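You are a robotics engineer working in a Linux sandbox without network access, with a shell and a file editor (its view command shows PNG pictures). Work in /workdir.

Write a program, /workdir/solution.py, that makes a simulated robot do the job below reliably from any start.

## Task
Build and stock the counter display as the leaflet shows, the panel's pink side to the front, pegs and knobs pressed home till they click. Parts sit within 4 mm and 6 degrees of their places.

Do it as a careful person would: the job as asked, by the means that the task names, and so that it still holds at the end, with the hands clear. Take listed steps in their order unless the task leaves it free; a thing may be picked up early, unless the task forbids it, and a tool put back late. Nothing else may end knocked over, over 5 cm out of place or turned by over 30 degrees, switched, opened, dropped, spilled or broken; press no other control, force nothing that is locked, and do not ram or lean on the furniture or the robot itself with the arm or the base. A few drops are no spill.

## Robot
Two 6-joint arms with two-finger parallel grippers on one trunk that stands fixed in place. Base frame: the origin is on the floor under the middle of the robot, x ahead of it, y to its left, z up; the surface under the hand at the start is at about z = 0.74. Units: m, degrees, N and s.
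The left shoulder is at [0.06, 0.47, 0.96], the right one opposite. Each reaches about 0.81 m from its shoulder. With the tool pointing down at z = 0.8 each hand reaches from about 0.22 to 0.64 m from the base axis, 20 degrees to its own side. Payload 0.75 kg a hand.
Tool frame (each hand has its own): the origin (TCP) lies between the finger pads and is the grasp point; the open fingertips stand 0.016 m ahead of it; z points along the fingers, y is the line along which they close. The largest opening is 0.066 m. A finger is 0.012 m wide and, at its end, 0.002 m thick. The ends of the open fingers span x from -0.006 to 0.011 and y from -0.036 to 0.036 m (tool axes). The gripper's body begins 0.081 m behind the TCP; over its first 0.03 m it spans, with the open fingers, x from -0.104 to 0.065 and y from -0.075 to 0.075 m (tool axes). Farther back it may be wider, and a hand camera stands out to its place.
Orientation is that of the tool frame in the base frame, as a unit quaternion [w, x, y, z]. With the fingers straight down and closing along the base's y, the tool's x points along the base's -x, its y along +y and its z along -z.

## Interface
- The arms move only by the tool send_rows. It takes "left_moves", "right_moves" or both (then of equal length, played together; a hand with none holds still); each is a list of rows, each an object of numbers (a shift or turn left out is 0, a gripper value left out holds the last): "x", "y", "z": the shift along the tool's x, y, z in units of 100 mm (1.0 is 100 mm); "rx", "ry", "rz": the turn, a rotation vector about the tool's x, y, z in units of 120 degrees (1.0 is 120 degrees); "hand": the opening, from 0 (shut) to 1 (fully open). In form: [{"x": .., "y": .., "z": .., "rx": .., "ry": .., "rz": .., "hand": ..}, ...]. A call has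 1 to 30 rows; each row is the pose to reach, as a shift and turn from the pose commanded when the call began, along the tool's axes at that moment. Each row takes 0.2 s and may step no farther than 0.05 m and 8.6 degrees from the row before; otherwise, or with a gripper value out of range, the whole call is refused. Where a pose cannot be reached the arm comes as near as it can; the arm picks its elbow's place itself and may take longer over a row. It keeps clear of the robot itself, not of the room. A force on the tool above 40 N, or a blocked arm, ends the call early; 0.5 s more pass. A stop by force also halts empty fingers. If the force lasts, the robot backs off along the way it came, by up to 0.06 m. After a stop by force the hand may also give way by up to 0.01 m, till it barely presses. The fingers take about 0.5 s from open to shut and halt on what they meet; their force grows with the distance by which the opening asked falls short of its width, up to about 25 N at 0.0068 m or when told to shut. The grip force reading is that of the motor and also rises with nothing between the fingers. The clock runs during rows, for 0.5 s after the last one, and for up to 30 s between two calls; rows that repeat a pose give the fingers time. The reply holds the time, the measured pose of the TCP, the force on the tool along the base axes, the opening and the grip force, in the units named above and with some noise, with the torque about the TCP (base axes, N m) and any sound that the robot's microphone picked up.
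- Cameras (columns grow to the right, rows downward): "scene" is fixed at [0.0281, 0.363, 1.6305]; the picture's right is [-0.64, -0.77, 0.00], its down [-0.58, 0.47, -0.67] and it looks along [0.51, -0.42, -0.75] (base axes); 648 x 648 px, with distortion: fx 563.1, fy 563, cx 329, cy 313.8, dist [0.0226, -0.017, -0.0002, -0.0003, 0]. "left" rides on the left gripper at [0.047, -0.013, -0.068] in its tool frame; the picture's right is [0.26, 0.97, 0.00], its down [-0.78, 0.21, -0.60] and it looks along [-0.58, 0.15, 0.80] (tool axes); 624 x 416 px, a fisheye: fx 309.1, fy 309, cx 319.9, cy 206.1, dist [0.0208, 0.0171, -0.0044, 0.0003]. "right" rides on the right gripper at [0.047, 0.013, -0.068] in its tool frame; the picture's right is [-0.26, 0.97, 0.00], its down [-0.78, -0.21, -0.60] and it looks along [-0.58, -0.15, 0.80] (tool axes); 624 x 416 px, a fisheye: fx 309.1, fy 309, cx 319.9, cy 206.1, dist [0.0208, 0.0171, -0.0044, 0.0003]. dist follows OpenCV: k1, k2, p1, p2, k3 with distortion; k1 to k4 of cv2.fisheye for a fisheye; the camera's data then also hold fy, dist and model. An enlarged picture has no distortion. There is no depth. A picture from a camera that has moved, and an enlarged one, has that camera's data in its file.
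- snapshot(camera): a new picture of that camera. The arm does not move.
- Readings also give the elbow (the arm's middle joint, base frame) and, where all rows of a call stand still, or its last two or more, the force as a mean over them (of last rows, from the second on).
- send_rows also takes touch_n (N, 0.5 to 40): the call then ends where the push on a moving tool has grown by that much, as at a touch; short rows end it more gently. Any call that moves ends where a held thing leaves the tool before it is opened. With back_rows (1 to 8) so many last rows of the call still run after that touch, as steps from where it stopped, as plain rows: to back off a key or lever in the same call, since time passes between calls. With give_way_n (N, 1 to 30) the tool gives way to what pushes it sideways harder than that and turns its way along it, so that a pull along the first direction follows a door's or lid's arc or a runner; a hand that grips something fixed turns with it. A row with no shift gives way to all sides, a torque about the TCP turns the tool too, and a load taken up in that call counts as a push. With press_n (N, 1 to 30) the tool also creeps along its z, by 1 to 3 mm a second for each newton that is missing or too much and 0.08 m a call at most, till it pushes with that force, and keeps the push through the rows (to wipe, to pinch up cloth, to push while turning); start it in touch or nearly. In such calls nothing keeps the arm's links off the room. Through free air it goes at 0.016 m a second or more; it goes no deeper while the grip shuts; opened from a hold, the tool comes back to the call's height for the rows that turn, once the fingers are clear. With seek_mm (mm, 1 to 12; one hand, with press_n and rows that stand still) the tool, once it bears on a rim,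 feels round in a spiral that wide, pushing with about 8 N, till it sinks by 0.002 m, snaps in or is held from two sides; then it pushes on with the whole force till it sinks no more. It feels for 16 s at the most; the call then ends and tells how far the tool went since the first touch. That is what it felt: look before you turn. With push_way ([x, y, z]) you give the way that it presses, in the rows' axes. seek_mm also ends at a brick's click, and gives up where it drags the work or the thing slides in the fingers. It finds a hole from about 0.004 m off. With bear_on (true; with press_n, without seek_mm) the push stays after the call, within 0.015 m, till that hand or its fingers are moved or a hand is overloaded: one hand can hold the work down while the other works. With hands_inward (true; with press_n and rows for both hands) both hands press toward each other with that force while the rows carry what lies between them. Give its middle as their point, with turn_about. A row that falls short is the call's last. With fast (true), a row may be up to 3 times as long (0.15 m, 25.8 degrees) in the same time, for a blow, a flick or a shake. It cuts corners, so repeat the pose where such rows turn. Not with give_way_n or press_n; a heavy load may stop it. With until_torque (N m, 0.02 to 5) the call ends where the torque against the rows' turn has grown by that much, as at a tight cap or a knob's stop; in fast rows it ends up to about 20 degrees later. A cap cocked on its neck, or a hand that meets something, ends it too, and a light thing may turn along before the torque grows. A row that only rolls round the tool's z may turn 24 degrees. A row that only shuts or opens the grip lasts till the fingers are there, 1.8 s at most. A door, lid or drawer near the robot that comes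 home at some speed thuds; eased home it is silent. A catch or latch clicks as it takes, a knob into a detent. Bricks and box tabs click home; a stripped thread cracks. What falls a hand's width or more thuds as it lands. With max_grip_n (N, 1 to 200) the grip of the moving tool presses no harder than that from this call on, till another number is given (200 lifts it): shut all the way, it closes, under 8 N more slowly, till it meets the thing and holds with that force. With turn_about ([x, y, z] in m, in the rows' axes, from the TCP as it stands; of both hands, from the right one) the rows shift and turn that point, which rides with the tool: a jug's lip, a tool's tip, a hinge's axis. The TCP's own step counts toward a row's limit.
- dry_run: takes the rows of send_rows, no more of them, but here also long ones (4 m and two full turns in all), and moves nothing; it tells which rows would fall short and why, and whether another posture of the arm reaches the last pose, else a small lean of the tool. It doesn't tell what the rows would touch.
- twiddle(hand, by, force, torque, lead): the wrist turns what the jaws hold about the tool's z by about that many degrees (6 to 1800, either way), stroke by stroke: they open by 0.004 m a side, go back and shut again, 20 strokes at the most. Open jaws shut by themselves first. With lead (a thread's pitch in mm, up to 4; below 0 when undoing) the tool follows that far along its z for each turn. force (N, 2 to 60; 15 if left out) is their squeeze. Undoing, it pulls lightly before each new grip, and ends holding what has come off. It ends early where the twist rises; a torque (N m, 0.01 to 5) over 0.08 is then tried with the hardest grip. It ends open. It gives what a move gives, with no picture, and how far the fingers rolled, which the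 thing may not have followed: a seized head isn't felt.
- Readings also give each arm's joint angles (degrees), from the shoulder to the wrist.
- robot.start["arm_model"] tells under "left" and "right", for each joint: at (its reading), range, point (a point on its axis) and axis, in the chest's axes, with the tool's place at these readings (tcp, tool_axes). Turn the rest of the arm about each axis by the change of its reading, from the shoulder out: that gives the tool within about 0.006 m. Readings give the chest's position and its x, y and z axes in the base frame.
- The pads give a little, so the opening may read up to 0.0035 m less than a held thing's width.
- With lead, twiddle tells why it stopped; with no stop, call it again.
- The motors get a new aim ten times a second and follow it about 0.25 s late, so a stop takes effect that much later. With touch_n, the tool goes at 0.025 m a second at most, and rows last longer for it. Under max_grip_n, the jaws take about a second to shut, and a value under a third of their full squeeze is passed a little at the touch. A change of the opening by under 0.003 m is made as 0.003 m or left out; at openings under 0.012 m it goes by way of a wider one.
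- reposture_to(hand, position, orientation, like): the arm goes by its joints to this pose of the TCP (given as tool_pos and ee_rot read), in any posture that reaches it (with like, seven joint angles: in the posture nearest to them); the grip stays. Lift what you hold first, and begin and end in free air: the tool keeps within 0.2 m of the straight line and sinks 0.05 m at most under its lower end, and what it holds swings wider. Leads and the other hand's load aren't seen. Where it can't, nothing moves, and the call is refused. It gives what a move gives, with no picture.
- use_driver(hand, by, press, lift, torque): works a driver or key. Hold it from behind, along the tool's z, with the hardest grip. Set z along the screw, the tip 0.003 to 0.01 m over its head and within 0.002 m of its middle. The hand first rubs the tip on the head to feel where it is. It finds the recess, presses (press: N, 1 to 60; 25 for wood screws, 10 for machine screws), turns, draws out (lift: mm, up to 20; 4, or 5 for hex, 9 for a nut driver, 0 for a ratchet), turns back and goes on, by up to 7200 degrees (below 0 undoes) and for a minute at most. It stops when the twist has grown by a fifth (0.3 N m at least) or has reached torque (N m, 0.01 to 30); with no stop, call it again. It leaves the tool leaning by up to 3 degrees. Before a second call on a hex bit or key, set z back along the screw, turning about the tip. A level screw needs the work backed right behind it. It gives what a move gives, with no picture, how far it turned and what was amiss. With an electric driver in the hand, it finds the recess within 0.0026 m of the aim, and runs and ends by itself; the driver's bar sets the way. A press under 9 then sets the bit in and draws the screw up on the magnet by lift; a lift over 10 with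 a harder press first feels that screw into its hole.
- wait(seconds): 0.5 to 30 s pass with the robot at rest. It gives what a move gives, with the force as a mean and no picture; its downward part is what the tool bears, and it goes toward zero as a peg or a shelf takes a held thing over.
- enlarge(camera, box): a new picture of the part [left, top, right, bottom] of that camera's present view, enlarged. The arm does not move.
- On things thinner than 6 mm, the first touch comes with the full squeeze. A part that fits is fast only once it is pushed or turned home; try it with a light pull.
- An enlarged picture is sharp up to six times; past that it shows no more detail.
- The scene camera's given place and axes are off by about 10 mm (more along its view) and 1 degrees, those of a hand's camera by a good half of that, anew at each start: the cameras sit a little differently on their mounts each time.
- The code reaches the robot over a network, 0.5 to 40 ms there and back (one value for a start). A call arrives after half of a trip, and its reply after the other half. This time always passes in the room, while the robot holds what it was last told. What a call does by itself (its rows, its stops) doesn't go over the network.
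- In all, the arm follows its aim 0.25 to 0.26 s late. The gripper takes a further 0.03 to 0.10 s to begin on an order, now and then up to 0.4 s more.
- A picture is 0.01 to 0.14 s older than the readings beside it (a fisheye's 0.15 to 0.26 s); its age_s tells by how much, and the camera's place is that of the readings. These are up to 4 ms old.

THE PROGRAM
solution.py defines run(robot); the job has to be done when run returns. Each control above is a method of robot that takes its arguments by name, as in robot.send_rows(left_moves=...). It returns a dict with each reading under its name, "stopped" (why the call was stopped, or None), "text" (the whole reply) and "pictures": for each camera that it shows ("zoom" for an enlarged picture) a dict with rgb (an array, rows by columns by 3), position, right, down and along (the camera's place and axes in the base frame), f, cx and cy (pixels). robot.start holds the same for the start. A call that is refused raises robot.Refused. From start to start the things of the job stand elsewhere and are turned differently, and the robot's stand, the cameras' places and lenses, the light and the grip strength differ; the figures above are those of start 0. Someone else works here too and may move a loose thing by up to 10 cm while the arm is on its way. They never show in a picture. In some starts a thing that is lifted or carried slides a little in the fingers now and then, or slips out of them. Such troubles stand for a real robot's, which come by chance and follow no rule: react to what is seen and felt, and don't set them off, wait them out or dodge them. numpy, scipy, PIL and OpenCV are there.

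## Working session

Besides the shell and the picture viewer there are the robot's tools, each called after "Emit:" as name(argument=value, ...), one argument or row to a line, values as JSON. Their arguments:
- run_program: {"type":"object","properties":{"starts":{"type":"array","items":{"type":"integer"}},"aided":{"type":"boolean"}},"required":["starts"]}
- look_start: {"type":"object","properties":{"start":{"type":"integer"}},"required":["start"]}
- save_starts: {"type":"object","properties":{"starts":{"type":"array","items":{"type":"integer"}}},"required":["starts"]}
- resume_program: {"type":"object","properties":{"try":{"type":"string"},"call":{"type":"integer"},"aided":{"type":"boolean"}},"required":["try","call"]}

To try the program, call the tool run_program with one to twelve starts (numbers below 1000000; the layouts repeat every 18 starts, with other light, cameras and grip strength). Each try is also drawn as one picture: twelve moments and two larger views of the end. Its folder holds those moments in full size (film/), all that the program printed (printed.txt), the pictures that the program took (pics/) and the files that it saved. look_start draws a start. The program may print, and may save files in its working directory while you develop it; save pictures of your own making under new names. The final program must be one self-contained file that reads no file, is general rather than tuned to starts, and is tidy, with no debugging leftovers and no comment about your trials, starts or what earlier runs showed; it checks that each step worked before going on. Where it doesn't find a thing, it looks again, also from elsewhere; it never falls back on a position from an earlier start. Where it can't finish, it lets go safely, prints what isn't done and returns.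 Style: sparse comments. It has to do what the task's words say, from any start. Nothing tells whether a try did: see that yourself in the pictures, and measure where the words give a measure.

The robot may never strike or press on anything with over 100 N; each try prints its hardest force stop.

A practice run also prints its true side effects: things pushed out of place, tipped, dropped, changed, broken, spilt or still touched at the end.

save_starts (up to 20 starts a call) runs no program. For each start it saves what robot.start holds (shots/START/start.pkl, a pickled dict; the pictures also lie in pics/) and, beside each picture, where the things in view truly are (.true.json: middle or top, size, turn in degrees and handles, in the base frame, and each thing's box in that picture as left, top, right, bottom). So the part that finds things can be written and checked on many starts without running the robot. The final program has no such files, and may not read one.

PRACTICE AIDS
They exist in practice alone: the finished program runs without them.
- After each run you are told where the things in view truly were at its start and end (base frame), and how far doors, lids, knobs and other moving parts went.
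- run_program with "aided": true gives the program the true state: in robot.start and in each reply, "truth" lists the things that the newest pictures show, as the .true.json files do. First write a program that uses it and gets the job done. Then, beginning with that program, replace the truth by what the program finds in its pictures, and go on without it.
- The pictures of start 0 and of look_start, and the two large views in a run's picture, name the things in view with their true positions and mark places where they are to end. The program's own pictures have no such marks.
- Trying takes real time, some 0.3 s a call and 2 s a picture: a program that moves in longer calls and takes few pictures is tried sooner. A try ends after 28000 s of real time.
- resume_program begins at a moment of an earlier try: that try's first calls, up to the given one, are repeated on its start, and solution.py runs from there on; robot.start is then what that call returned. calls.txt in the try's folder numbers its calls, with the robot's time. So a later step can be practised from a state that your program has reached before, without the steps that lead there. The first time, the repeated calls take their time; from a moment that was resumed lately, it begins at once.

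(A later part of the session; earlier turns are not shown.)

```bash
cd /workdir; wc -l src/*.py dev/*.py; cat solution.py; cat src/01_math.py src/02_parts.py
```

```text
   274 src/01_math.py
   114 src/02_parts.py
   216 src/03_vision.py
    91 src/04_belief.py
   157 src/05_arm.py
   243 src/06_motion.py
   201 src/07_looking.py
   208 src/08_finding.py
   171 src/09_handling.py
   198 src/10_base.py
   198 src/11_mating.py
   118 src/12_build.py
    11 dev/an0.py
    31 dev/an1.py
    11 dev/an2.py
    30 dev/an3.py
    13 dev/an4.py
    38 dev/c1.py
     9 dev/d1.py
    18 dev/d2.py
    17 dev/d3.py
    21 dev/d4.py
    16 dev/d5.py
    21 dev/d6.py
    17 dev/d7.py
    17 dev/d8.py
    25 dev/d9.py
    27 dev/dry.py
     9 dev/e1.py
    11 dev/ed.py
    38 dev/f1.py
    45 dev/f2.py
    30 dev/f3.py
    15 dev/h1.py
    14 dev/h2.py
    83 dev/harness.py
   123 dev/k0.py
    12 dev/kn.py
    79 dev/lib.py
    22 dev/log.py
    60 dev/m0.py
    31 dev/m1.py
    18 dev/m2.py
    10 dev/m3.py
    15 dev/m4.py
    17 dev/off.py
    30 dev/p1.py
    13 dev/r1.py
     5 dev/r2.py
     3 dev/r3.py
    17 dev/r4.py
     4 dev/r5.py
    39 dev/s1.py
     7 dev/t1.py
    31 dev/t2.py
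     9 dev/t3.py
  3301 total
import sys; sys.path.insert(0,'/workdir/dev')
from harness import *
def run(robot):
    w=begin(robot,Builder,which(robot,['035_start%d/survey'%k for k in (2,5,7,8,10,16)]));note=w.robot.note
    base=base_pose(WORK);w.base.known=False;w.report=lambda *a:None
    class F: pass
    for sheet,bottom,h in ((w.panel,0,132),(w.header,132,50)):
        f=F();f.home=base@pose(np.array([0,48,bottom+h])*MM);f.depth=.185-bottom*MM
        for k in range(3):
            try:
                w.take_sheet(sheet,h,f);break
            except Trouble as e:
                note(e);print(e)
                try: w.recover(e) if isinstance(e,Lost) else 0
                except Trouble as e: print('rec',e)
                w.base.known=False
        p=w.robot.snapshot(camera='left');t=[(t['centre'],t['tilt']) for t in p.get('truth',[]) if sheet.name in str(t)]
        print('width',w.left.width,fmt(sheet.position,3),t)
        if not w.left.load: return
        w.travel(w.left,shifted(f.home,(f.depth+.03)*Z)@inv(sheet.local));print(w.left.width)
        if sheet is w.panel:
            w.travel(w.left,shifted(f.home,(.06,-.1,0.06))@inv(sheet.local));w.release(w.left);sheet.known=False
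"""Builds and stocks the counter display with two arms, guided by its own pictures."""
import copy
import functools
import itertools

import cv2
import numpy as np
from scipy.spatial import ConvexHull
from scipy.spatial.distance import cdist
from scipy.spatial.transform import Rotation

MM = 1e-3
DEG = np.pi / 180
X, Y, Z = np.eye(3)
TABLE = 0.74
RNG = np.random.default_rng(0)


class Trouble(Exception):
    """A step that did not work."""


# ---------------------------------------------------------------- geometry

def unit(v):
    v = np.asarray(v, float)
    return v / np.maximum(np.linalg.norm(v, axis=-1, keepdims=True), 1e-12)


def norm(v):
    return np.linalg.norm(v, axis=-1)


def rot(vector):
    return Rotation.from_rotvec(vector).as_matrix()


def rotvec(matrix):
    return Rotation.from_matrix(matrix).as_rotvec()


def pose(position=(0, 0, 0), rotation=np.eye(3)):
    m = np.zeros(np.broadcast_shapes(np.shape(position)[:-1], np.shape(rotation)[:-2]) + (4, 4))
    m[..., :3, :3], m[..., :3, 3], m[..., 3, 3] = rotation, position, 1
    return m


def turn(vector):
    return pose(rotation=rot(vector))


def spin(axis, angles):
    """Rotation matrices about one of the coordinate axes."""
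    i, j = (axis + 1) % 3, (axis + 2) % 3
    m = np.zeros(np.shape(angles) + (3, 3))
    m[..., axis, axis] = 1
    m[..., i, i] = m[..., j, j] = np.cos(angles)
    m[..., j, i], m[..., i, j] = np.sin(angles), -np.sin(angles)
    return m


def inv(m):
    back = np.swapaxes(m[..., :3, :3], -1, -2)
    return pose(-(back @ m[..., :3, 3:])[..., 0], back)


def apply(m, points):
    if np.ndim(points) == 1:
        return m[..., :3, :3] @ np.asarray(points) + m[..., :3, 3]
    return np.asarray(points) @ np.swapaxes(m[..., :3, :3], -1, -2) + m[..., None, :3, 3]


def nudge(twist):
    return pose(twist[:3], rot(twist[3:]))


def offset(a, b):
    """The shift and turn, in a's axes, that lead from pose a to pose b."""
    d = inv(a) @ b
    return np.r_[d[:3, 3], rotvec(d[:3, :3])]


def shifted(m, shift):
    return pose(shift) @ m


def adjoint(m):
    """Carries a twist from the frame m to the frame in which m is given."""
    r = m[:3, :3]
    return np.block([[r, np.cross(m[:3, 3], r.T).T], [np.zeros((3, 3)), r]])


def frame(position, z, y):
    z = unit(z)
    y = unit(y - z * (y * z).sum(-1, keepdims=True))
    return pose(position, np.stack(np.broadcast_arrays(np.cross(y, z), y, z), -1))


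def between(a, b, shares):
    """Poses on the straight way from a to b."""
    shares = np.asarray(shares, float)[:, None]
    return pose(a[:3, 3] + shares * (b - a)[:3, 3], a[:3, :3] @ rot(shares * offset(a, b)[3:]))


def alignment(a, b):
    """The smallest rotation that takes direction a to direction b."""
    return rot(unit(np.cross(a, b) + 1e-9 * np.cross(a, (0.3, 0.5, 0.8))) * angle_between(a, b))


def grid(*axes):
    return np.stack(np.meshgrid(*axes, indexing="ij"), -1).reshape(-1, len(axes))


def variances(shift, twist):
    """A covariance from spreads in mm and degrees."""
    return np.diag(np.r_[np.ones(3) * shift * MM, np.ones(3) * twist * DEG] ** 2)


def heading(angle):
    return np.stack([np.cos(angle), np.sin(angle), np.zeros(np.shape(angle))], -1)


def bearing(v):
    return np.arctan2(v[..., 1], v[..., 0])


def wrap(angle):
    return (angle + np.pi) % (2 * np.pi) - np.pi


def angle_between(a, b):
    return np.arccos(np.clip((unit(a) * unit(b)).sum(-1), -1, 1))


def aim(position, azimuth, tilt, roll=0.0):
    """A tool pose that points down, leaned by tilt towards azimuth and rolled about itself."""
    return pose(position, spin(2, azimuth) @ spin(1, np.pi - tilt) @ spin(2, roll))


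# ---------------------------------------------------------------- shapes

class Solid:
    """A convex piece, kept as half spaces."""

    def __init__(self, corners):
        self.corners = np.asarray(corners, float)
        planes = ConvexHull(self.corners).equations
        self.planes = planes[np.unique(planes.round(6), axis=0, return_index=True)[1]]
        self.centre = (self.corners.min(0) + self.corners.max(0)) / 2
        self.radius = norm(self.corners - self.centre).max()

    def distance(self, points):
        return (points @ self.planes[:, :3].T + self.planes[:, 3]).max(-1)

    def blocks(self, points, eye):
        """Whether the piece lies between each point and the eye."""
        way = eye - points
        along = np.clip(((self.centre - points) * way).sum(1) / (way * way).sum(1), 0, 1)
        near = norm(points + along[:, None] * way - self.centre) < self.radius
        height = points[near] @ self.planes[:, :3].T + self.planes[:, 3]
        slope = way[near] @ self.planes[:, :3].T
        t = -height / np.where(abs(slope) < 1e-12, 1e-12, slope)
        enter = np.where(slope <= -1e-12, t, 0).max(1, initial=0)
        leave = np.where(slope > -1e-12, t, 1).min(1, initial=1)
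        near[near] = enter < leave
        return near


class Shape:
    """A part's solids, and the edges and round outlines by which a picture shows it. Sizes in mm."""

    def __init__(self, colour, spacing=1.0, roughness=0.12):
        self.colour, self.spacing, self.roughness = colour, spacing * MM, roughness * MM
        self.solids, self.rods, self.creases = [], [], []
        self.marks = np.zeros((0, 4, 3))  # point, tangent and the normals of the two faces
        self.groups = np.zeros(0, int)

    def _add(self, marks):
        self.marks = np.concatenate([self.marks, marks])
        self.groups = np.r_[self.groups, np.full(len(marks), self.groups.max(initial=-1) + 1)]
        return self

    def edge(self, a, b, first, second):
        a, b = np.array(a) * MM, np.array(b) * MM
        n = max(2, int(norm(b - a) / self.spacing))
        return self._add(np.array([[a + (b - a) * (i + 0.5) / n, unit(b - a), unit(first), unit(second)]
                                   for i in range(n)]))

    def block(self, corners, edges=True):
        solid = Solid(np.array(corners) * MM)
        self.solids.append(solid)
        on = abs(solid.corners @ solid.planes[:, :3].T + solid.planes[:, 3]) < 1e-7
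        for i, j in itertools.combinations(range(len(solid.planes)), 2):
            ends = solid.corners[on[:, i] & on[:, j]] / MM
            if edges and len(ends) == 2:
                self.edge(*ends, solid.planes[i, :3], solid.planes[j, :3])
        return self

    def box(self, xs, ys, zs, edges=True):
        return self.block(list(itertools.product(xs, ys, zs)), edges)

    def arcs(self, radius, z, first, second):
        """Marks on a circle round the z axis; the faces' normals are given by their radial and axial parts."""
        spokes = ring_of(Z, max(16, int(2 * np.pi * radius * MM / self.spacing)))
        marks = [(radius * spokes + z * Z) * MM, np.cross(Z, spokes)] + [unit(a * spokes + b * Z) for a, b in (first, second)]
        return np.array_split(np.stack(marks, 1), 4)

    def hole(self, centre, face, radius, chamfer=0.0):
        """The rim of a round hole in a face."""
        turned = alignment(Z, face)
        for marks in self.arcs(radius, 0, (-chamfer, 1), (-1, 0)):
            self._add(marks @ turned.T + np.outer((1, 0, 0, 0), centre) * MM)
        return self

    def lathe(self, *profile, sharp=()):
        """A convex piece turned round the z axis, from (radius, z) points that rise. Only the sharp ones of
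        them show as edges where they aren't on the outline."""
        profile = np.array(profile, float)
        self.solids.append(Solid([(r * s + z * Z) * MM for r, z in profile for s in ring_of(Z, 12)]))
        self.rods += [np.r_[a, b] * MM for a, b in zip(profile, profile[1:])]
        normals = [(0, -1), *np.diff(profile, axis=0)[:, ::-1] * [1, -1], (0, 1)]
        for k, (radius, z) in enumerate(profile):
            for marks in self.arcs(radius, z, normals[k], normals[k + 1]) if radius else ():
                self._add(marks) if k in sharp else self.creases.append(marks)
        return self

    def distance(self, points):
        return np.min([s.distance(points) for s in self.solids], axis=0)

    def radius(self):
        return max(solid.radius for solid in self.solids)

    def beads(self):
        """Small spheres (x, y, z, radius) that stand in for the shape while it is carried."""
        beads = []
        for solid in self.solids:
            on = abs(solid.corners @ solid.planes[:, :3].T + solid.planes[:, 3]) < 1e-7
            for i, j in itertools.combinations(range(len(on)), 2):
                a, b = solid.corners[[i, j]]
                if (on[i] & on[j]).sum() > 1:
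                    beads += [np.r_[c, 0] for c in np.linspace(a, b, int(norm(b - a) / 0.012) + 2)]
        beads = np.array(beads)
        return beads[np.unique((beads / 0.004).round(), axis=0, return_index=True)[1]]

    def joined(self):
        """Drops the edges that lie in a joint between two pieces; holes are added after this."""
        point, _, first, second = self.marks.transpose(1, 0, 2)
        keep = (self.distance(point + 2e-4 * (first - 0.3 * second)) > 0) & \
               (self.distance(point + 2e-4 * (second - 0.3 * first)) > 0)
        self.marks, self.groups = self.marks[keep], self.groups[keep]
        return self

    def outline(self, eye):
        """Edge marks and their groups as seen from eye, round outlines included."""
        extra = [marks[((marks[:, 2:] * (eye - marks[:, :1])).sum(-1) > 0).sum(1) == 1] for marks in self.creases]
        for r0, z0, r1, z1 in self.rods:
            taper = (r0 - r1) / (z1 - z0)
            cosine = (r0 - (eye[2] - z0) * taper) / max(norm(eye[:2]), 1e-9)
            for side in (-1, 1) if abs(cosine) < 0.95 else ():
                spoke = heading(bearing(eye) + side * np.arccos(cosine))
                a, b = r0 * spoke + z0 * Z, r1 * spoke + z1 * Z
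                n = max(2, int(norm(b - a) / self.spacing))
                normal, lean = unit(spoke + taper * Z), 1e-3 * unit(eye - a)
                extra.append(np.array([[a + (b - a) * (i + 0.5) / n, unit(b - a), normal + lean, normal - lean]
                                       for i in range(n)]))
        groups = [np.full(len(marks), 1000 + k) for k, marks in enumerate(extra)]
        return np.concatenate([self.marks] + extra), np.concatenate([self.groups] + groups)


def ring_of(axis, n):
    a = unit(np.cross(axis, X if abs(axis[0]) < 0.8 else Y))
    angles = (np.arange(n) * 2 * np.pi / n)[:, None]
    return a * np.cos(angles) + np.cross(axis, a) * np.sin(angles)


# ---------------------------------------------------------------- the parts (mm)

BASE_HEIGHT, SOCKET_U, SOCKET_V = 34.0, 142.0, 48.0
WELLS, WELL_V, WELL_DEPTH = (-75.0, 0.0, 75.0), -40.0, 12.0
POST_HEIGHT, TENON_X, TENON_LENGTH = 185.0, 4.0, 26.0
PANEL_HEIGHT, HEADER_HEIGHT = 132.0, 50.0
HOLES, HOLE_DROP = (-96.0, -32.0, 32.0, 96.0), 16.5
CARD_HOLE = 14.5
KNOB_FLAT = 12.5


def ball(radius, z, angle):
    return [(round(radius * np.sin(a), 3), z - radius * np.cos(a)) for a in np.arange(0, angle + 1, 18) * DEG]


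def base_shape():
    """x runs along the base, y to its rear; the origin is the middle of its top."""
    shape = Shape("white", 2.0).box((-165, 165), (-75, 75), (-BASE_HEIGHT, 0))
    for u in (-SOCKET_U, SOCKET_U):
        for a, b in ((X, Y), (Y, -X), (-X, -Y), (-Y, X)):
            middle = np.array([u, SOCKET_V, 0]) + 8.2 * a
            shape.edge(middle - 8.0 * b, middle + 8.0 * b, Z, -a)
    for u in WELLS:
        shape.hole((u, WELL_V, 0), Z, 22.2)
    return shape


def post_shape():
    """x is the way the groove opens; the origin is the foot of the dowel."""
    foot = -POST_HEIGHT
    shape = Shape("wood", 1.5).box((-8, 8), (-11, 11), (foot, 0))
    for s in (-1, 1):
        shape.block([(x, s * y, z) for x in (8, 15.9) for y, z in ((11, 0), (4.6, 0), (3, -3.7), (3, foot), (11, foot))])
    shape.block([(TENON_X + a * half, b * half, foot - drop) for a, b in grid((-1, 1), (-1, 1))
                 for half, drop in ((8, 0), (8, TENON_LENGTH - 3), (6.5, TENON_LENGTH))])
    return shape.joined().lathe((2.8, 0), (2.8, 8), (1.55, 10), sharp=(2,))


def panel_shape():
    """x runs along the panel, y to its rear; the origin is the middle of its top edge."""
    shape = Shape("pink", 1.5).box((-136.5, 136.5), (-2.5, 2.5), (-PANEL_HEIGHT, 0))
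    for u in HOLES:
        shape.hole((u, -2.5, -HOLE_DROP), -Y, 3.3)
    return shape


def header_shape():
    return Shape("white", 2.0).box((-136.5, 136.5), (-2.5, 2.5), (-HEADER_HEIGHT, 0))


def peg_shape():
    """z runs towards the stub; the origin is the face of the collar that meets the panel."""
    shape = Shape("steel", 0.7).lathe((9.5, -3), (9.5, 0), sharp=(0, 1)).lathe((4.75, -43), (4.75, -3))
    return shape.lathe((3.8, 0), (3.8, 4.5)).lathe(*ball(5.8, -46.5, 126))


def card_shape(colour):
    """y runs to the card's back; the origin is the middle of its hole."""
    shape = Shape(colour, 1.0).box((-24, 24), (-1, 1), (CARD_HOLE - 82, CARD_HOLE))
    shape.box((-28, 28), (-5, 5), (CARD_HOLE - 72, CARD_HOLE - 42), edges=False).joined()
    return shape.hole((0, -1, 0), -Y, 7.5).hole((0, 1, 0), Y, 7.5)


def knob_shape():
    """Nearly a ball; the origin is its middle, and the hole opens towards -z."""
    return Shape("pink", 1.5, 0.8).lathe(*ball(13.2, 0, 180))


def tub_shape(colour):
    """The origin is the middle of the lid's top."""
    shape = Shape(colour, 1.0).lathe((21, -9), (21, 0), sharp=(0, 1))
    shape.solids.append(Solid([(z * Z + 20 * s) * MM for z in (-42, -9) for s in ring_of(Z, 12)]))
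    return shape


def rack_shape(half_length, half_width, height):
    """A block that is screwed down by a tab at each end."""
    shape = Shape("wood").box((-half_length, half_length), (-half_width, half_width), (0, height), False)
    return shape.box((-half_length - 24, half_length + 24), (-11, 11), (0, 6), False)


def fingers_shape(width):
    """The fingers' outline as the hand's own camera sees it, in the tool frame."""
    shape = Shape("finger", 0.8)
    corners = np.array([(13.5, 12.0, -8), (8.7, 1.5, 16), (8.7, 0, 16), (-1.1, -0.15, 15.65), (-11.8, 2.8, -14)])
    front, back, inner, outer = (1, 0, 0.35), (-1, 0, 0.33), (0, -1, -0.08), (0, 1, 0.3)
    for side in (-1, 1):
        flip = np.array([1, side, 1])
        line = (corners + Y * width / MM / 2) * flip
        for i, (first, second) in enumerate(((front, outer), (front, Z), (inner, Z), (inner, back))):
            shape.edge(line[i], line[i + 1], flip * first, flip * second)
    return shape


def finger_beads():
    """Spheres that fill one finger, whose tip's inner face lies at y = 0."""
    beads = []
    for z in (15, 12, 8.5, 4, -1.5, -8, -16, -26, -38, -50, -64):
        left, right = np.interp(z, (-64, -52, -14, 16), (-22, -29, -11.8, -1.1)), np.interp(z, (-64, -52, -35, 16), (22, 33, 21, 8.7))
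        inner, outer = 0.094 * (16 - z), np.interp(z, (-64, -40, -8, 16), (28, 24, 12, 1.5))
        radius = (outer - inner) / 2
        count = int((right - left) / max(1.6 * radius, 3.5)) + 1
        beads += [(x, inner + radius, z, radius) for x in np.linspace(left + radius, right - radius, count)]
    return np.array(beads) * MM


def palm_beads(side):
    """Spheres that fill the gripper's body, both cameras and the wrist."""
    beads = [(x, y, -84, 15) for x in (-8, 5) for y in np.linspace(-64, 64, 9)]
    beads += [(x, 0, -110, 27) for x in (-18, 0)] + [(-52, 0, -122, 17), (26, 0, -94, 14)]
    beads += [(x, y, z, 15) for x, z in ((-72, -123), (-78, -108), (-93, -115), (-94, -105)) for y in (-10, 10)]
    beads += [(55, -15 * side, -77, 13), (38, -10 * side, -84, 9), (0, 0, -150, 40), (0, 0, -195, 36)]
    return np.array(beads) * MM
```

```bash
cd /workdir; cat src/04_belief.py src/05_arm.py src/06_motion.py
```

```text
# ---------------------------------------------------------------- what is believed

class Belief:
    """One Gaussian over small corrections to every uncertain pose and joint."""

    def __init__(self, size=216):
        self.cov = np.zeros((size, size))
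        self.members = []

    def enrol(self, member, count):
        first = self.members[-1].slot.stop if self.members else 0
        self.members.append(member)
        return slice(first, first + count)

    def reset(self, slot, cov):
        self.cov[slot], self.cov[:, slot] = 0, 0
        self.cov[slot, slot] = cov

    def rewrite(self, slot, rows):
        self.cov[slot] = rows @ self.cov
        self.cov[:, slot] = self.cov @ rows.T

    def learn(self, rows, info, pull, floor):
        shared = self.cov @ rows.T
        gain = shared @ np.linalg.inv(np.eye(len(rows)) + info @ (rows @ shared + floor))
        self.cov -= gain @ info @ shared.T
        self.cov = (self.cov + self.cov.T) / 2
        step = gain @ pull
        for member in self.members:
            member.correct(step[member.slot])

    def save(self):
        return self.cov.copy(), [(member, dict(vars(member))) for member in self.members]

    def restore(self, saved):
        self.cov = saved[0].copy()
        for member, state in saved[1]:
            vars(member).update(state)


class Body:
    """An uncertain pose, given in the room or in another body."""

    def __init__(self, belief, name, shape=None):
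        self.belief, self.name, self.shape = belief, name, shape
        self.slot = belief.enrol(self, 6)
        self.parent, self.local, self.known = None, np.eye(4), False
        self.beads = shape.beads() if shape else None

    @property
    def pose(self):
        return self.parent.pose @ self.local if self.parent else self.local

    @property
    def position(self):
        return self.pose[:3, 3]

    def correct(self, step):
        if step.any():
            self.local = self.local @ nudge(step)

    def slope(self):
        """How this body's twist in the room follows the belief's corrections."""
        rows = self.parent.slope() if self.parent else np.zeros((6, len(self.belief.cov)))
        rows[:, self.slot] += adjoint(self.pose)
        return rows

    def slope_from(self, other):
        return adjoint(inv(self.pose)) @ (self.slope() - (other.slope() if other else 0))

    def put(self, place, cov, parent=None, about=None):
        """Starts afresh at a pose in the room; cov is given in the frame `about`."""
        self.parent, self.known = parent, True
        self.local = inv(parent.pose) @ place if parent else place
        self.belief.reset(self.slot, 0)
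        self.loosen(cov, about)

    def loosen(self, cov, about=None):
        carry = np.eye(6) if about is None else adjoint(inv(self.pose) @ about)
        self.belief.cov[self.slot, self.slot] += carry @ cov @ carry.T

    def attach(self, parent):
        place = self.pose
        self.belief.rewrite(self.slot, self.slope_from(parent))
        self.parent, self.local = parent, inv(parent.pose) @ place if parent else place

    def doubt(self, other, point=(0, 0, 0)):
        """The covariance of a point of this body against another body, in the room's axes."""
        rows = self.pose[:3, :3] @ (adjoint(inv(pose(point))) @ self.slope_from(other))[:3]
        return rows @ self.belief.cov @ rows.T

# ---------------------------------------------------------------- an arm

UPPER, FOREARM, HAND = np.array([0.05955, 0, 0.3]), 0.3, 0.2
LIMITS = np.array([[-170, -100, 12, -165, 10, -170], [170, 68, 170, 165, 122, 170]]) * DEG
SAG = np.array([0, 1.44, 0.7, 5, 3.2, 5]) * DEG
FRICTION = np.array([0.13, 0.47, 0.35, 0.15, 0.2, 0.18]) * DEG
LOAD_FRICTION = np.array([0, 0.66, 0.1, 0, 0, 0]) * DEG
STIFFNESS = np.array([200, 200, 400, 56, 88, 56])
WANDER = variances(0.5, 0.12)
OPENING = 0.066
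FINGER = finger_beads()


def leeway(q):
    """How far joints are from their limits, and from folding the gripper against the forearm."""
    folded = np.maximum(103 * DEG - q[..., 4], 100 * DEG - abs(q[..., 5]))
    return np.minimum(np.minimum(q - LIMITS[0], LIMITS[1] - q).min(-1), folded)


class Arm:
    """Kinematics and their errors. Joint angles are the motors' own unless they are called true."""

    def __init__(self, belief, side, start):
        self.belief, self.side, self.sign = belief, side, 1 if side == "left" else -1
        self.mirror = np.array([self.sign, 1, 1, self.sign, 1, self.sign])
        self.shoulder = np.add(start["arm_model"][side]["point"][1], start["chest position"])
        self.slot = belief.enrol(self, 15)
        self.errors = np.zeros(15)  # each joint's offset, its give under weight, and the shoulder's shift
        belief.reset(self.slot, np.diag(np.r_[np.array([0.9, 0.4, 0.4, 3, 1.5, 3, 0, 0.3, 0.5, 4, 4, 4]) * DEG,
                                              [5 * MM] * 3] ** 2))
        self.palm = palm_beads(self.sign)
        self.load, self.held_width, self.opening, self.way_out = None, 0.0, OPENING, None
        self.read(start)
        self.command = self.flange(self.joints)
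        self.drift, self.stick = np.zeros(6), np.zeros(6)  # what is learnt of the joints' sag and friction
        self.calls = np.inf  # since the commanded pose was last known for sure
        self.tool, self.camera = Body(belief, side + " tool"), Body(belief, side)
        self.tool.put(self.pose, WANDER, self)
        self.mount = inv(self.command) @ camera_pose(start["pictures"][side])
        self.camera.put(self.tool.pose @ self.mount, variances(np.array([3.2, 3.2, 6.5]), 0.35), self.tool)

    def read(self, reply):
        w, x, y, z = reply[self.side + "_ee_rot"]
        reading = pose(reply[self.side + "_tool_pos"], Rotation.from_quat([x, y, z, w]).as_matrix())
        angles = np.delete(reply[self.side + "_joint angles"], 2) * DEG * self.mirror
        reading[:3, :3] = between(reading, self.flange(angles), [0.4])[0, :3, :3]
        self.joints = self.refine(angles, reading)
        self.width = reply[self.side + "_grip_width"]
        self.force = np.array(reply.get(self.side + "_mean force", reply[self.side + "_wrist_force"]))

    def refine(self, joints, reading):
        """The joints near the given ones that lead to a pose that was read."""
        for _ in range(2):
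            now = self.flange(joints)
            miss = np.r_[(reading - now)[:3, 3], rotvec(reading[:3, :3] @ now[:3, :3].T)]
            slope = self.jacobian(joints)
            joints = joints + np.linalg.solve(slope.T @ slope + 1e-5 * np.eye(6), slope.T @ miss)
        return joints

    def chain(self, q):
        """The points and directions of the six axes, and the tool's pose."""
        r1 = spin(2, -q[..., 0])
        r2 = r1 @ spin(1, q[..., 1])
        r3 = r2 @ spin(1, q[..., 2])
        r5 = r3 @ spin(2, -q[..., 3]) @ spin(1, q[..., 4])
        elbow = self.shoulder + r2 @ UPPER
        wrist = elbow + FOREARM * r3[..., 2]
        shoulder = np.broadcast_to(self.shoulder, elbow.shape)
        points = np.stack([shoulder, shoulder, elbow, wrist, wrist, wrist], -2)
        axes = np.stack([-r1[..., 2], r1[..., 1], r1[..., 1], -r3[..., 2], r5[..., 1], -r5[..., 2]], -2)
        return points, axes, pose(wrist + HAND * r5[..., 2], r5 @ spin(2, -q[..., 5]))

    def flange(self, q):
        return self.chain(q)[2]

    def jacobian(self, q, point=None):
        points, axes, tool = self.chain(q)
        return np.vstack([np.cross(axes, (tool[:3, 3] if point is None else point) - points).T, axes.T])

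    def weight(self, q):
        """The torque of the arm's own weight about each joint, in a measure of its own."""
        points, axes, tool = self.chain(q)
        masses = (points[..., 2, :], 1.0, 2), (points[..., 3, :], 0.7, 5), (apply(tool, (-0.012, 0, -0.12)), 1.0, 6)
        return sum(mass * (np.arange(6) < n) * (axes * np.cross(at[..., None, :] - points, -Z)).sum(-1)
                   for at, mass, n in masses)

    def true(self, q):
        return q + self.errors[:6] + self.errors[6:12] * self.weight(q)

    @property
    def pose(self):
        return shifted(self.flange(self.true(self.joints)), self.errors[12:])

    def slope(self):
        rows = np.zeros((6, len(self.belief.cov)))
        turns = self.jacobian(self.true(self.joints), -self.errors[12:])
        rows[:, self.slot] = np.hstack([turns, turns * self.weight(self.joints), np.eye(6, 3)])
        return rows

    def correct(self, step):
        self.errors = self.errors + step

    def wander(self, since):
        """Lets the part of the tool's error that no joint explains change with the way gone."""
        keep = np.exp(-abs(self.joints - since).sum() / 1.2)
        self.belief.rewrite(self.tool.slot, keep * np.eye(len(self.belief.cov))[self.tool.slot])
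        self.tool.local = nudge(keep * offset(np.eye(4), self.tool.local))
        self.tool.loosen((1 - keep ** 2) * WANDER)

    def tool_at(self, q):
        return shifted(self.flange(self.true(q)), self.errors[12:]) @ self.tool.local

    def solve(self, goal):
        """The joints that bring the tool to its true poses, and the slack (reachable if positive)."""
        goal = goal @ inv(self.tool.local)
        way = goal[..., :3, 3] - HAND * goal[..., :3, 2] - self.shoulder - self.errors[12:]
        upper, crank, span = norm(UPPER), np.arctan2(UPPER[0], UPPER[2]), norm(way)
        bend = np.arccos(np.clip((span ** 2 - upper ** 2 - FOREARM ** 2) / (2 * upper * FOREARM), -1, 1))
        q1, q3 = -bearing(way), bend + crank
        q2 = np.arctan2(norm(way[..., :2]), way[..., 2]) - crank \
            - np.arctan2(FOREARM * np.sin(bend), upper + FOREARM * np.cos(bend))
        r = spin(1, -q2 - q3) @ spin(2, q1) @ goal[..., :3, :3]
        true = np.stack([q1, q2, q3, -bearing(r[..., :2, 2]), np.arccos(np.clip(r[..., 2, 2], -1, 1)),
                         -np.arctan2(r[..., 2, 1], -r[..., 2, 0])], -1)
        q = 2 * true - self.true(true)
        return q, np.minimum(leeway(q), (upper + FOREARM - 0.002 - span) / 0.06)

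    def play(self, q):
        return FRICTION + self.stick + LOAD_FRICTION * abs(self.weight(q))

    def rest(self, q):
        """The command under which the joints stay at q without leaning on their friction."""
        return q - SAG * self.weight(q) + self.drift

    def give(self, q, force):
        """What the command has to add for the tool to push with a force, and a torque if one follows it."""
        return self.jacobian(q)[:len(force)].T @ force / STIFFNESS

    def hand_beads(self, width):
        finger = FINGER + [0, width / 2, 0, 0]
        return np.vstack([finger, finger * [1, -1, 1, 1], self.palm])

    def beads(self, q, width=None, load=None):
        """Centres and radii of spheres that fill the arm and, if given, spheres that ride on the tool."""
        points, _, tool = self.chain(self.true(q))
        hand = self.hand_beads(self.width if width is None else width)
        hand = hand if load is None else np.vstack([hand, load])
        shoulder, elbow, wrist = (points[..., k:k + 1, :] for k in (1, 2, 3))
        links = [shoulder + np.linspace(0, 1, 5)[:, None] * (elbow - shoulder),
                 elbow + np.linspace(0.12, 0.9, 8)[:, None] * (wrist - elbow)]
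        centres = np.concatenate(links + [apply(tool @ self.tool.local, hand[:, :3])], -2)
        return centres + self.errors[12:], np.r_[0.07, 0.06, 0.06, 0.065, 0.05, [0.038] * 8, hand[:, 3]]

    def load_beads(self):
        if self.load:
            return np.column_stack([apply(self.load.local, self.load.beads[:, :3]), self.load.beads[:, 3]])

# ---------------------------------------------------------------- moving

EFFORT = np.array([0.55, 0.5, 0.4, 0.2, 0.22, 0.14])  # metres of way that a radian of each joint counts for
HARDLY = np.array([0.02, 0.03, 0.04, 0.2, 0.08, 0.2]) * DEG
MARGIN = 0.022
PLATFORM_X, PLATFORM_Z = 0.185, 0.84


def eased(length):
    """Shares of a way that is `length` full steps long, slow at both ends."""
    steps = np.r_[0.5, np.ones(max(0, int(np.ceil(length - 1.45)))), 0.6, 0.27, 0.1]
    return np.cumsum(steps) / steps.sum()


def strides(poses, step, turn_step):
    """The length of each move between poses, in steps of the given sizes."""
    turns = norm(rotvec(np.swapaxes(poses[:-1, :3, :3], 1, 2) @ poses[1:, :3, :3]))
    return np.maximum(norm(np.diff(poses[:, :3, 3], axis=0)) / step, turns / turn_step)


class Mover:
    """Drives the arms and keeps them off what is known of the room."""

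    def __init__(self, robot):
        self.robot = robot
        self.belief = Belief()
        self.left, self.right = self.arms = [Arm(self.belief, side, robot.start) for side in ("left", "right")]
        self.things, self.fixtures = [], []
        self.heard = ""

    def other(self, arm):
        return self.right if arm is self.left else self.left

    # ------------------------------------------------------------ clearance

    def obstacles(self, skip=()):
        return [(body.shape, body.pose) for body in self.things + self.fixtures if body.known and body not in skip]

    def gaps(self, centres, radii, skip=(), arm=None, most=0.05, floor=TABLE):
        """For each set of spheres, its smallest gap to the room and to the given arm."""
        points = centres.reshape(-1, 3)
        sizes = np.broadcast_to(radii, centres.shape[:-1]).ravel()
        x, y, z = points.T
        gap = np.minimum(np.minimum(z - floor, np.maximum(x - PLATFORM_X, z - PLATFORM_Z)) - sizes, most)

        def within(low, high):
            near = np.flatnonzero((z < high[2] + sizes + most) & (z > low[2] - sizes - most))
            reach = (sizes[near] + most)[:, None]
            return near[((points[near] > low - reach) & (points[near] < high + reach)).all(1)]

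        for shape, place in self.obstacles(skip):
            corners = apply(place, np.vstack([solid.corners for solid in shape.solids]))
            near = within(corners.min(0), corners.max(0))
            if len(near):
                gap[near] = np.minimum(gap[near], shape.distance(apply(inv(place), points[near])) - sizes[near])
        if arm:
            theirs, their_radii = arm.beads(arm.joints)
            for part in np.array_split(np.arange(len(theirs)), [5, 13]):
                reach = their_radii[part, None]
                near = within((theirs[part] - reach).min(0), (theirs[part] + reach).max(0))
                if len(near):
                    apart = (cdist(points[near], theirs[part]) - their_radii[part]).min(1)
                    gap[near] = np.minimum(gap[near], apart - sizes[near] - 0.008)
        return gap.reshape(centres.shape[:-1]).min(-1)

    def clearance(self, arm, q, width=None, load=None, skip=(), alone=False):
        centres, radii = arm.beads(q, width, load)
        return self.gaps(centres, radii, [*skip, arm.load], None if alone else self.other(arm))

    def route(self, arm, goal, skip=()):
        """Corner points of a free way in joint space."""
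        ends = np.array([arm.joints, goal])
        load = arm.load_beads()
        room = self.clearance(arm, ends, None, load, skip)
        tools = arm.tool_at(ends)

        def reach(a, b):
            """How far the straight way from a to b is free."""
            q = np.linspace(a, b, int(norm((b - a) * EFFORT) / 0.012) + 2)
            gone = cdist(arm.tool_at(q)[:, :3, 3], tools[:, :3, 3])
            needed = np.minimum((room - 0.002 + 0.25 * gone).min(1), MARGIN)
            free = (leeway(q) > min(0, leeway(ends).min() - 0.01)) & (self.clearance(arm, q, None, load, skip) >= needed)
            return b if free.all() else q[max(0, int(0.8 * (free.argmin() - 1)))]

        def grow(tree, towards):
            nearest = tree[norm((np.array([way[-1] for way in tree]) - towards) * EFFORT).argmin()]
            tree.append(nearest + [reach(nearest[-1], towards)])
            return tree[-1]

        def length(way):
            return norm(np.diff(way, axis=0) * EFFORT).sum() + 0.05 * len(way)

        if reach(ends[0], goal) is goal:
            return [goal]
        trees, found = [[[ends[0]]], [[ends[1]]]], []
        for k in range(500):
            up, back, inward = RNG.uniform(0, (0.25, 0.1, 0.1)) * RNG.uniform(0.2, 1)
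            tool = tools[k % 2]
            aside = shifted(tool, up * Z - back * tool[:3, 2] + inward * unit((arm.shoulder - tool[:3, 3]) * [1, 1, 0]))
            drawn = ends[0] + RNG.uniform(0, 1, 6) * (ends[1] - ends[0]) + RNG.normal(size=6) * 0.3 - (0, 0.3, 0.1, 0, 0, 0)
            first = grow(trees[k % 2], arm.solve(aside)[0] if k < 8 or k % 6 < 2 else drawn)
            second = grow(trees[1 - k % 2], first[-1])
            if second[-1] is first[-1]:
                found.append((first + second[-2::-1])[::1 - 2 * (k % 2)])
            if found and k > 16:
                break
        else:
            raise Trouble(f"no free way for the {arm.side} arm")
        way = min(found, key=length)
        for _ in range(12 * len(way)):
            i, j = np.sort(RNG.choice(len(way) - 1, 2, replace=False)) if len(way) > 2 else (0, 0)
            a, b = (way[k] + share * (way[k + 1] - way[k]) for k, share in ((i, RNG.choice((0, 0, 0.5))), (j, RNG.choice((1, 1, 0.5)))))
            shorter = [corner for corner, _ in itertools.groupby(map(tuple, np.round(way[:i + 1] + [a, b] + way[j + 1:], 9)))]
            if length(shorter) < length(way) - 1e-6 and reach(a, b) is b:
                way = list(np.array(shorter))
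        return way[1:]

    # ------------------------------------------------------------ commands

    def take(self, reply):
        for arm in self.arms:
            before = arm.joints
            arm.read(reply)
            arm.wander(before)
        self.heard += reply["text"]

    def send(self, arm, commands, hand=None, **options):
        """Plays joint commands as rows. Returns whether they all ran."""
        poses = [arm.command]
        for goal in arm.flange(np.array(commands)):
            n = int(strides(np.array([poses[-1], goal]), 0.049, 8.4 * DEG)[0]) + 1
            poses += list(between(poses[-1], goal, np.arange(1, n + 1) / n))
        while len(poses) > 1:
            twists = np.array([offset(poses[0], goal) for goal in poses[1:31]])
            twists = twists[:np.argmax(np.r_[norm(twists[:, 3:]) > 160 * DEG, True])]
            rows = [dict(zip(("x", "y", "z", "rx", "ry", "rz"), map(float, np.r_[t[:3] * 10, t[3:] / (120 * DEG)])))
                    for t in twists]
            if hand is not None:
                rows[0]["hand"] = float(np.clip(hand / OPENING, 0, 1))
            reply = self.robot.send_rows(**{arm.side + "_moves": rows}, **options)
            self.take(reply)
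            poses = poses[len(rows):]
            arm.command, arm.calls = poses[0], arm.calls + 1
            if reply["stopped"] or any(words in reply["text"] for words in ("stopped in row", "out of reach")):
                arm.command, arm.calls = arm.flange(arm.rest(arm.joints)), np.inf
                return False
        return True

    def follow(self, arm, path, force=None, hand=None, rest=False):
        """Leads the joints along a path, ahead of their sag and friction."""
        path = np.array(path)
        start, way = arm.joints, np.zeros(6)
        commands = []
        forces = np.broadcast_to(np.zeros(3) if force is None else force, (len(path), np.shape(force)[-1] if np.ndim(force) else 3))
        for before, q, push in zip([start, *path], path, forces):
            way = np.where(abs(q - before) > 2e-5, np.sign(q - before), way)
            commands.append(arm.rest(q) + way * arm.play(q) + arm.give(q, push))
        done = self.send(arm, commands + commands[-1:] + [arm.rest(path[-1])] * rest, hand)
        if done and force is None:
            moved = abs(path[-1] - path[max(-len(path), -5)]) > 0.8 * DEG
            arm.drift = arm.drift + 0.4 * moved * np.clip(path[-1] - arm.joints, -0.6 * DEG, 0.6 * DEG)
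        return done

    def resume(self, arm):
        """Makes the commanded pose known again."""
        goal = arm.flange(arm.rest(arm.joints) - arm.drift)
        x, y, z, w = Rotation.from_matrix(goal[:3, :3]).as_quat()
        try:
            self.take(self.robot.reposture_to(hand=arm.side, position=goal[:3, 3].tolist(), orientation=[w, x, y, z],
                                              like=np.insert(arm.joints * arm.mirror / DEG, 2, 0).tolist()))
        except self.robot.Refused:
            return
        arm.command, arm.drift, arm.calls = goal, np.zeros(6), 0

    def travel(self, arm, goal, skip=(), pace=1.0, hand=None):
        """Goes round the obstacles to a pose or to joint angles."""
        if arm.calls > 15:
            self.resume(arm)
        if np.ndim(goal) == 2:
            goal, slack = arm.solve(goal)
            if slack < -0.03:
                raise Trouble(f"out of the {arm.side} arm's reach")
        path = [arm.joints]
        for corner in self.route(arm, goal, skip):
            poses = arm.flange(np.linspace(path[-1], corner, 20))
            length = max(19 * strides(poses, 0.043, 7.5 * DEG).max(), abs(corner - path[-1]).max() / (9 * DEG))
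            path += list(path[-1] + eased(length / pace)[:, None] * (corner - path[-1]))
        if not self.follow(arm, path[1:], hand=None if arm.load else hand, rest=True):
            raise Trouble(f"the {arm.side} arm was stopped on its way")

    def line(self, arm, goal, step=0.012, force=None):
        """Moves the tool straight to a true pose, with a force behind it if one is given."""
        start = arm.tool.pose
        length = strides(np.array([start, goal]), step, min(step / 0.18, 7 * DEG))[0]
        path, slack = arm.solve(between(start, goal, eased(length)))
        if slack[-1] < -0.12:
            raise Trouble(f"out of the {arm.side} arm's reach")
        return self.follow(arm, path, force)

    def ease(self, arm, goal, step=0.003, force=np.zeros(3), learn=0.15):
        """A short, exact move. Joints that hardly have to turn keep their command; the others' misses are noted."""
        start, q = arm.joints, arm.solve(goal)[0]
        way = np.sign(q - start) * (abs(q - start) > HARDLY)
        held = arm.refine(start, arm.command)
        first, last = (np.where(way, arm.rest(k) + way * arm.play(k) + arm.give(k, force), held) for k in (start, q))
        shares = eased(norm((goal - arm.tool.pose)[:3, 3]) / step)
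        done = self.send(arm, first + shares[1:, None] * (last - first))
        miss = learn * abs(way) * np.clip(q - arm.joints, -0.5 * DEG, 0.5 * DEG)
        arm.drift, arm.stick = arm.drift + miss, np.clip(arm.stick + way * miss, -0.7 * FRICTION, FRICTION)
        return done

    def settle(self, arm, goal, point=(0, 0, 0), tolerance=0.6 * MM, lean=0.7 * DEG, tries=8, loose=None):
        """Corrects the tool till a point of it is where `goal` has it; along `loose` it matters less."""
        stretch = np.eye(3) - (0 if loose is None else 0.7 * np.outer(loose, loose))
        for _ in range(tries):
            q, now = arm.joints, arm.tool.pose
            miss, tilt = stretch @ (apply(goal, point) - apply(now, point)), rotvec(goal[:3, :3] @ now[:3, :3].T)
            if norm(miss) < tolerance and norm(tilt) < lean:
                return True
            slope = arm.jacobian(arm.true(q), apply(now, point) - arm.errors[12:])
            weight = 0.6 * tolerance / lean
            rows = np.vstack([stretch @ slope[:3], weight * slope[3:]])
            wish = np.r_[miss, weight * tilt * (norm(tilt) > 0.6 * lean)]
            step = np.linalg.solve(rows.T @ rows + np.diag([1e-5, 1e-3, 1e-5, 2e-3, 2e-3, 1e-4]), rows.T @ wish)
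            step *= abs(step) * norm(rows.T) > 0.25 * tolerance
            held = arm.refine(q, arm.command) - arm.rest(q)
            edge = np.sign(step) * arm.play(q)
            held = np.where((edge - held) * step > 0, held + 0.85 * (edge - held), held)
            if not self.send(arm, [arm.rest(q) + held + step] * 2):
                break
        return False

    def grip(self, arm, width, force=None):
        options = {} if force is None else {"max_grip_n": force}
        self.send(arm, [arm.refine(arm.joints, arm.command)], width, **options)

    def relax(self, arm):
        """Takes the push off the tool."""
        self.send(arm, [arm.rest(arm.joints)] * 2)

    def park(self, arm):
        self.travel(arm, aim((0.27, 0.45 * arm.sign, 1.07), 0, 5 * DEG))
```

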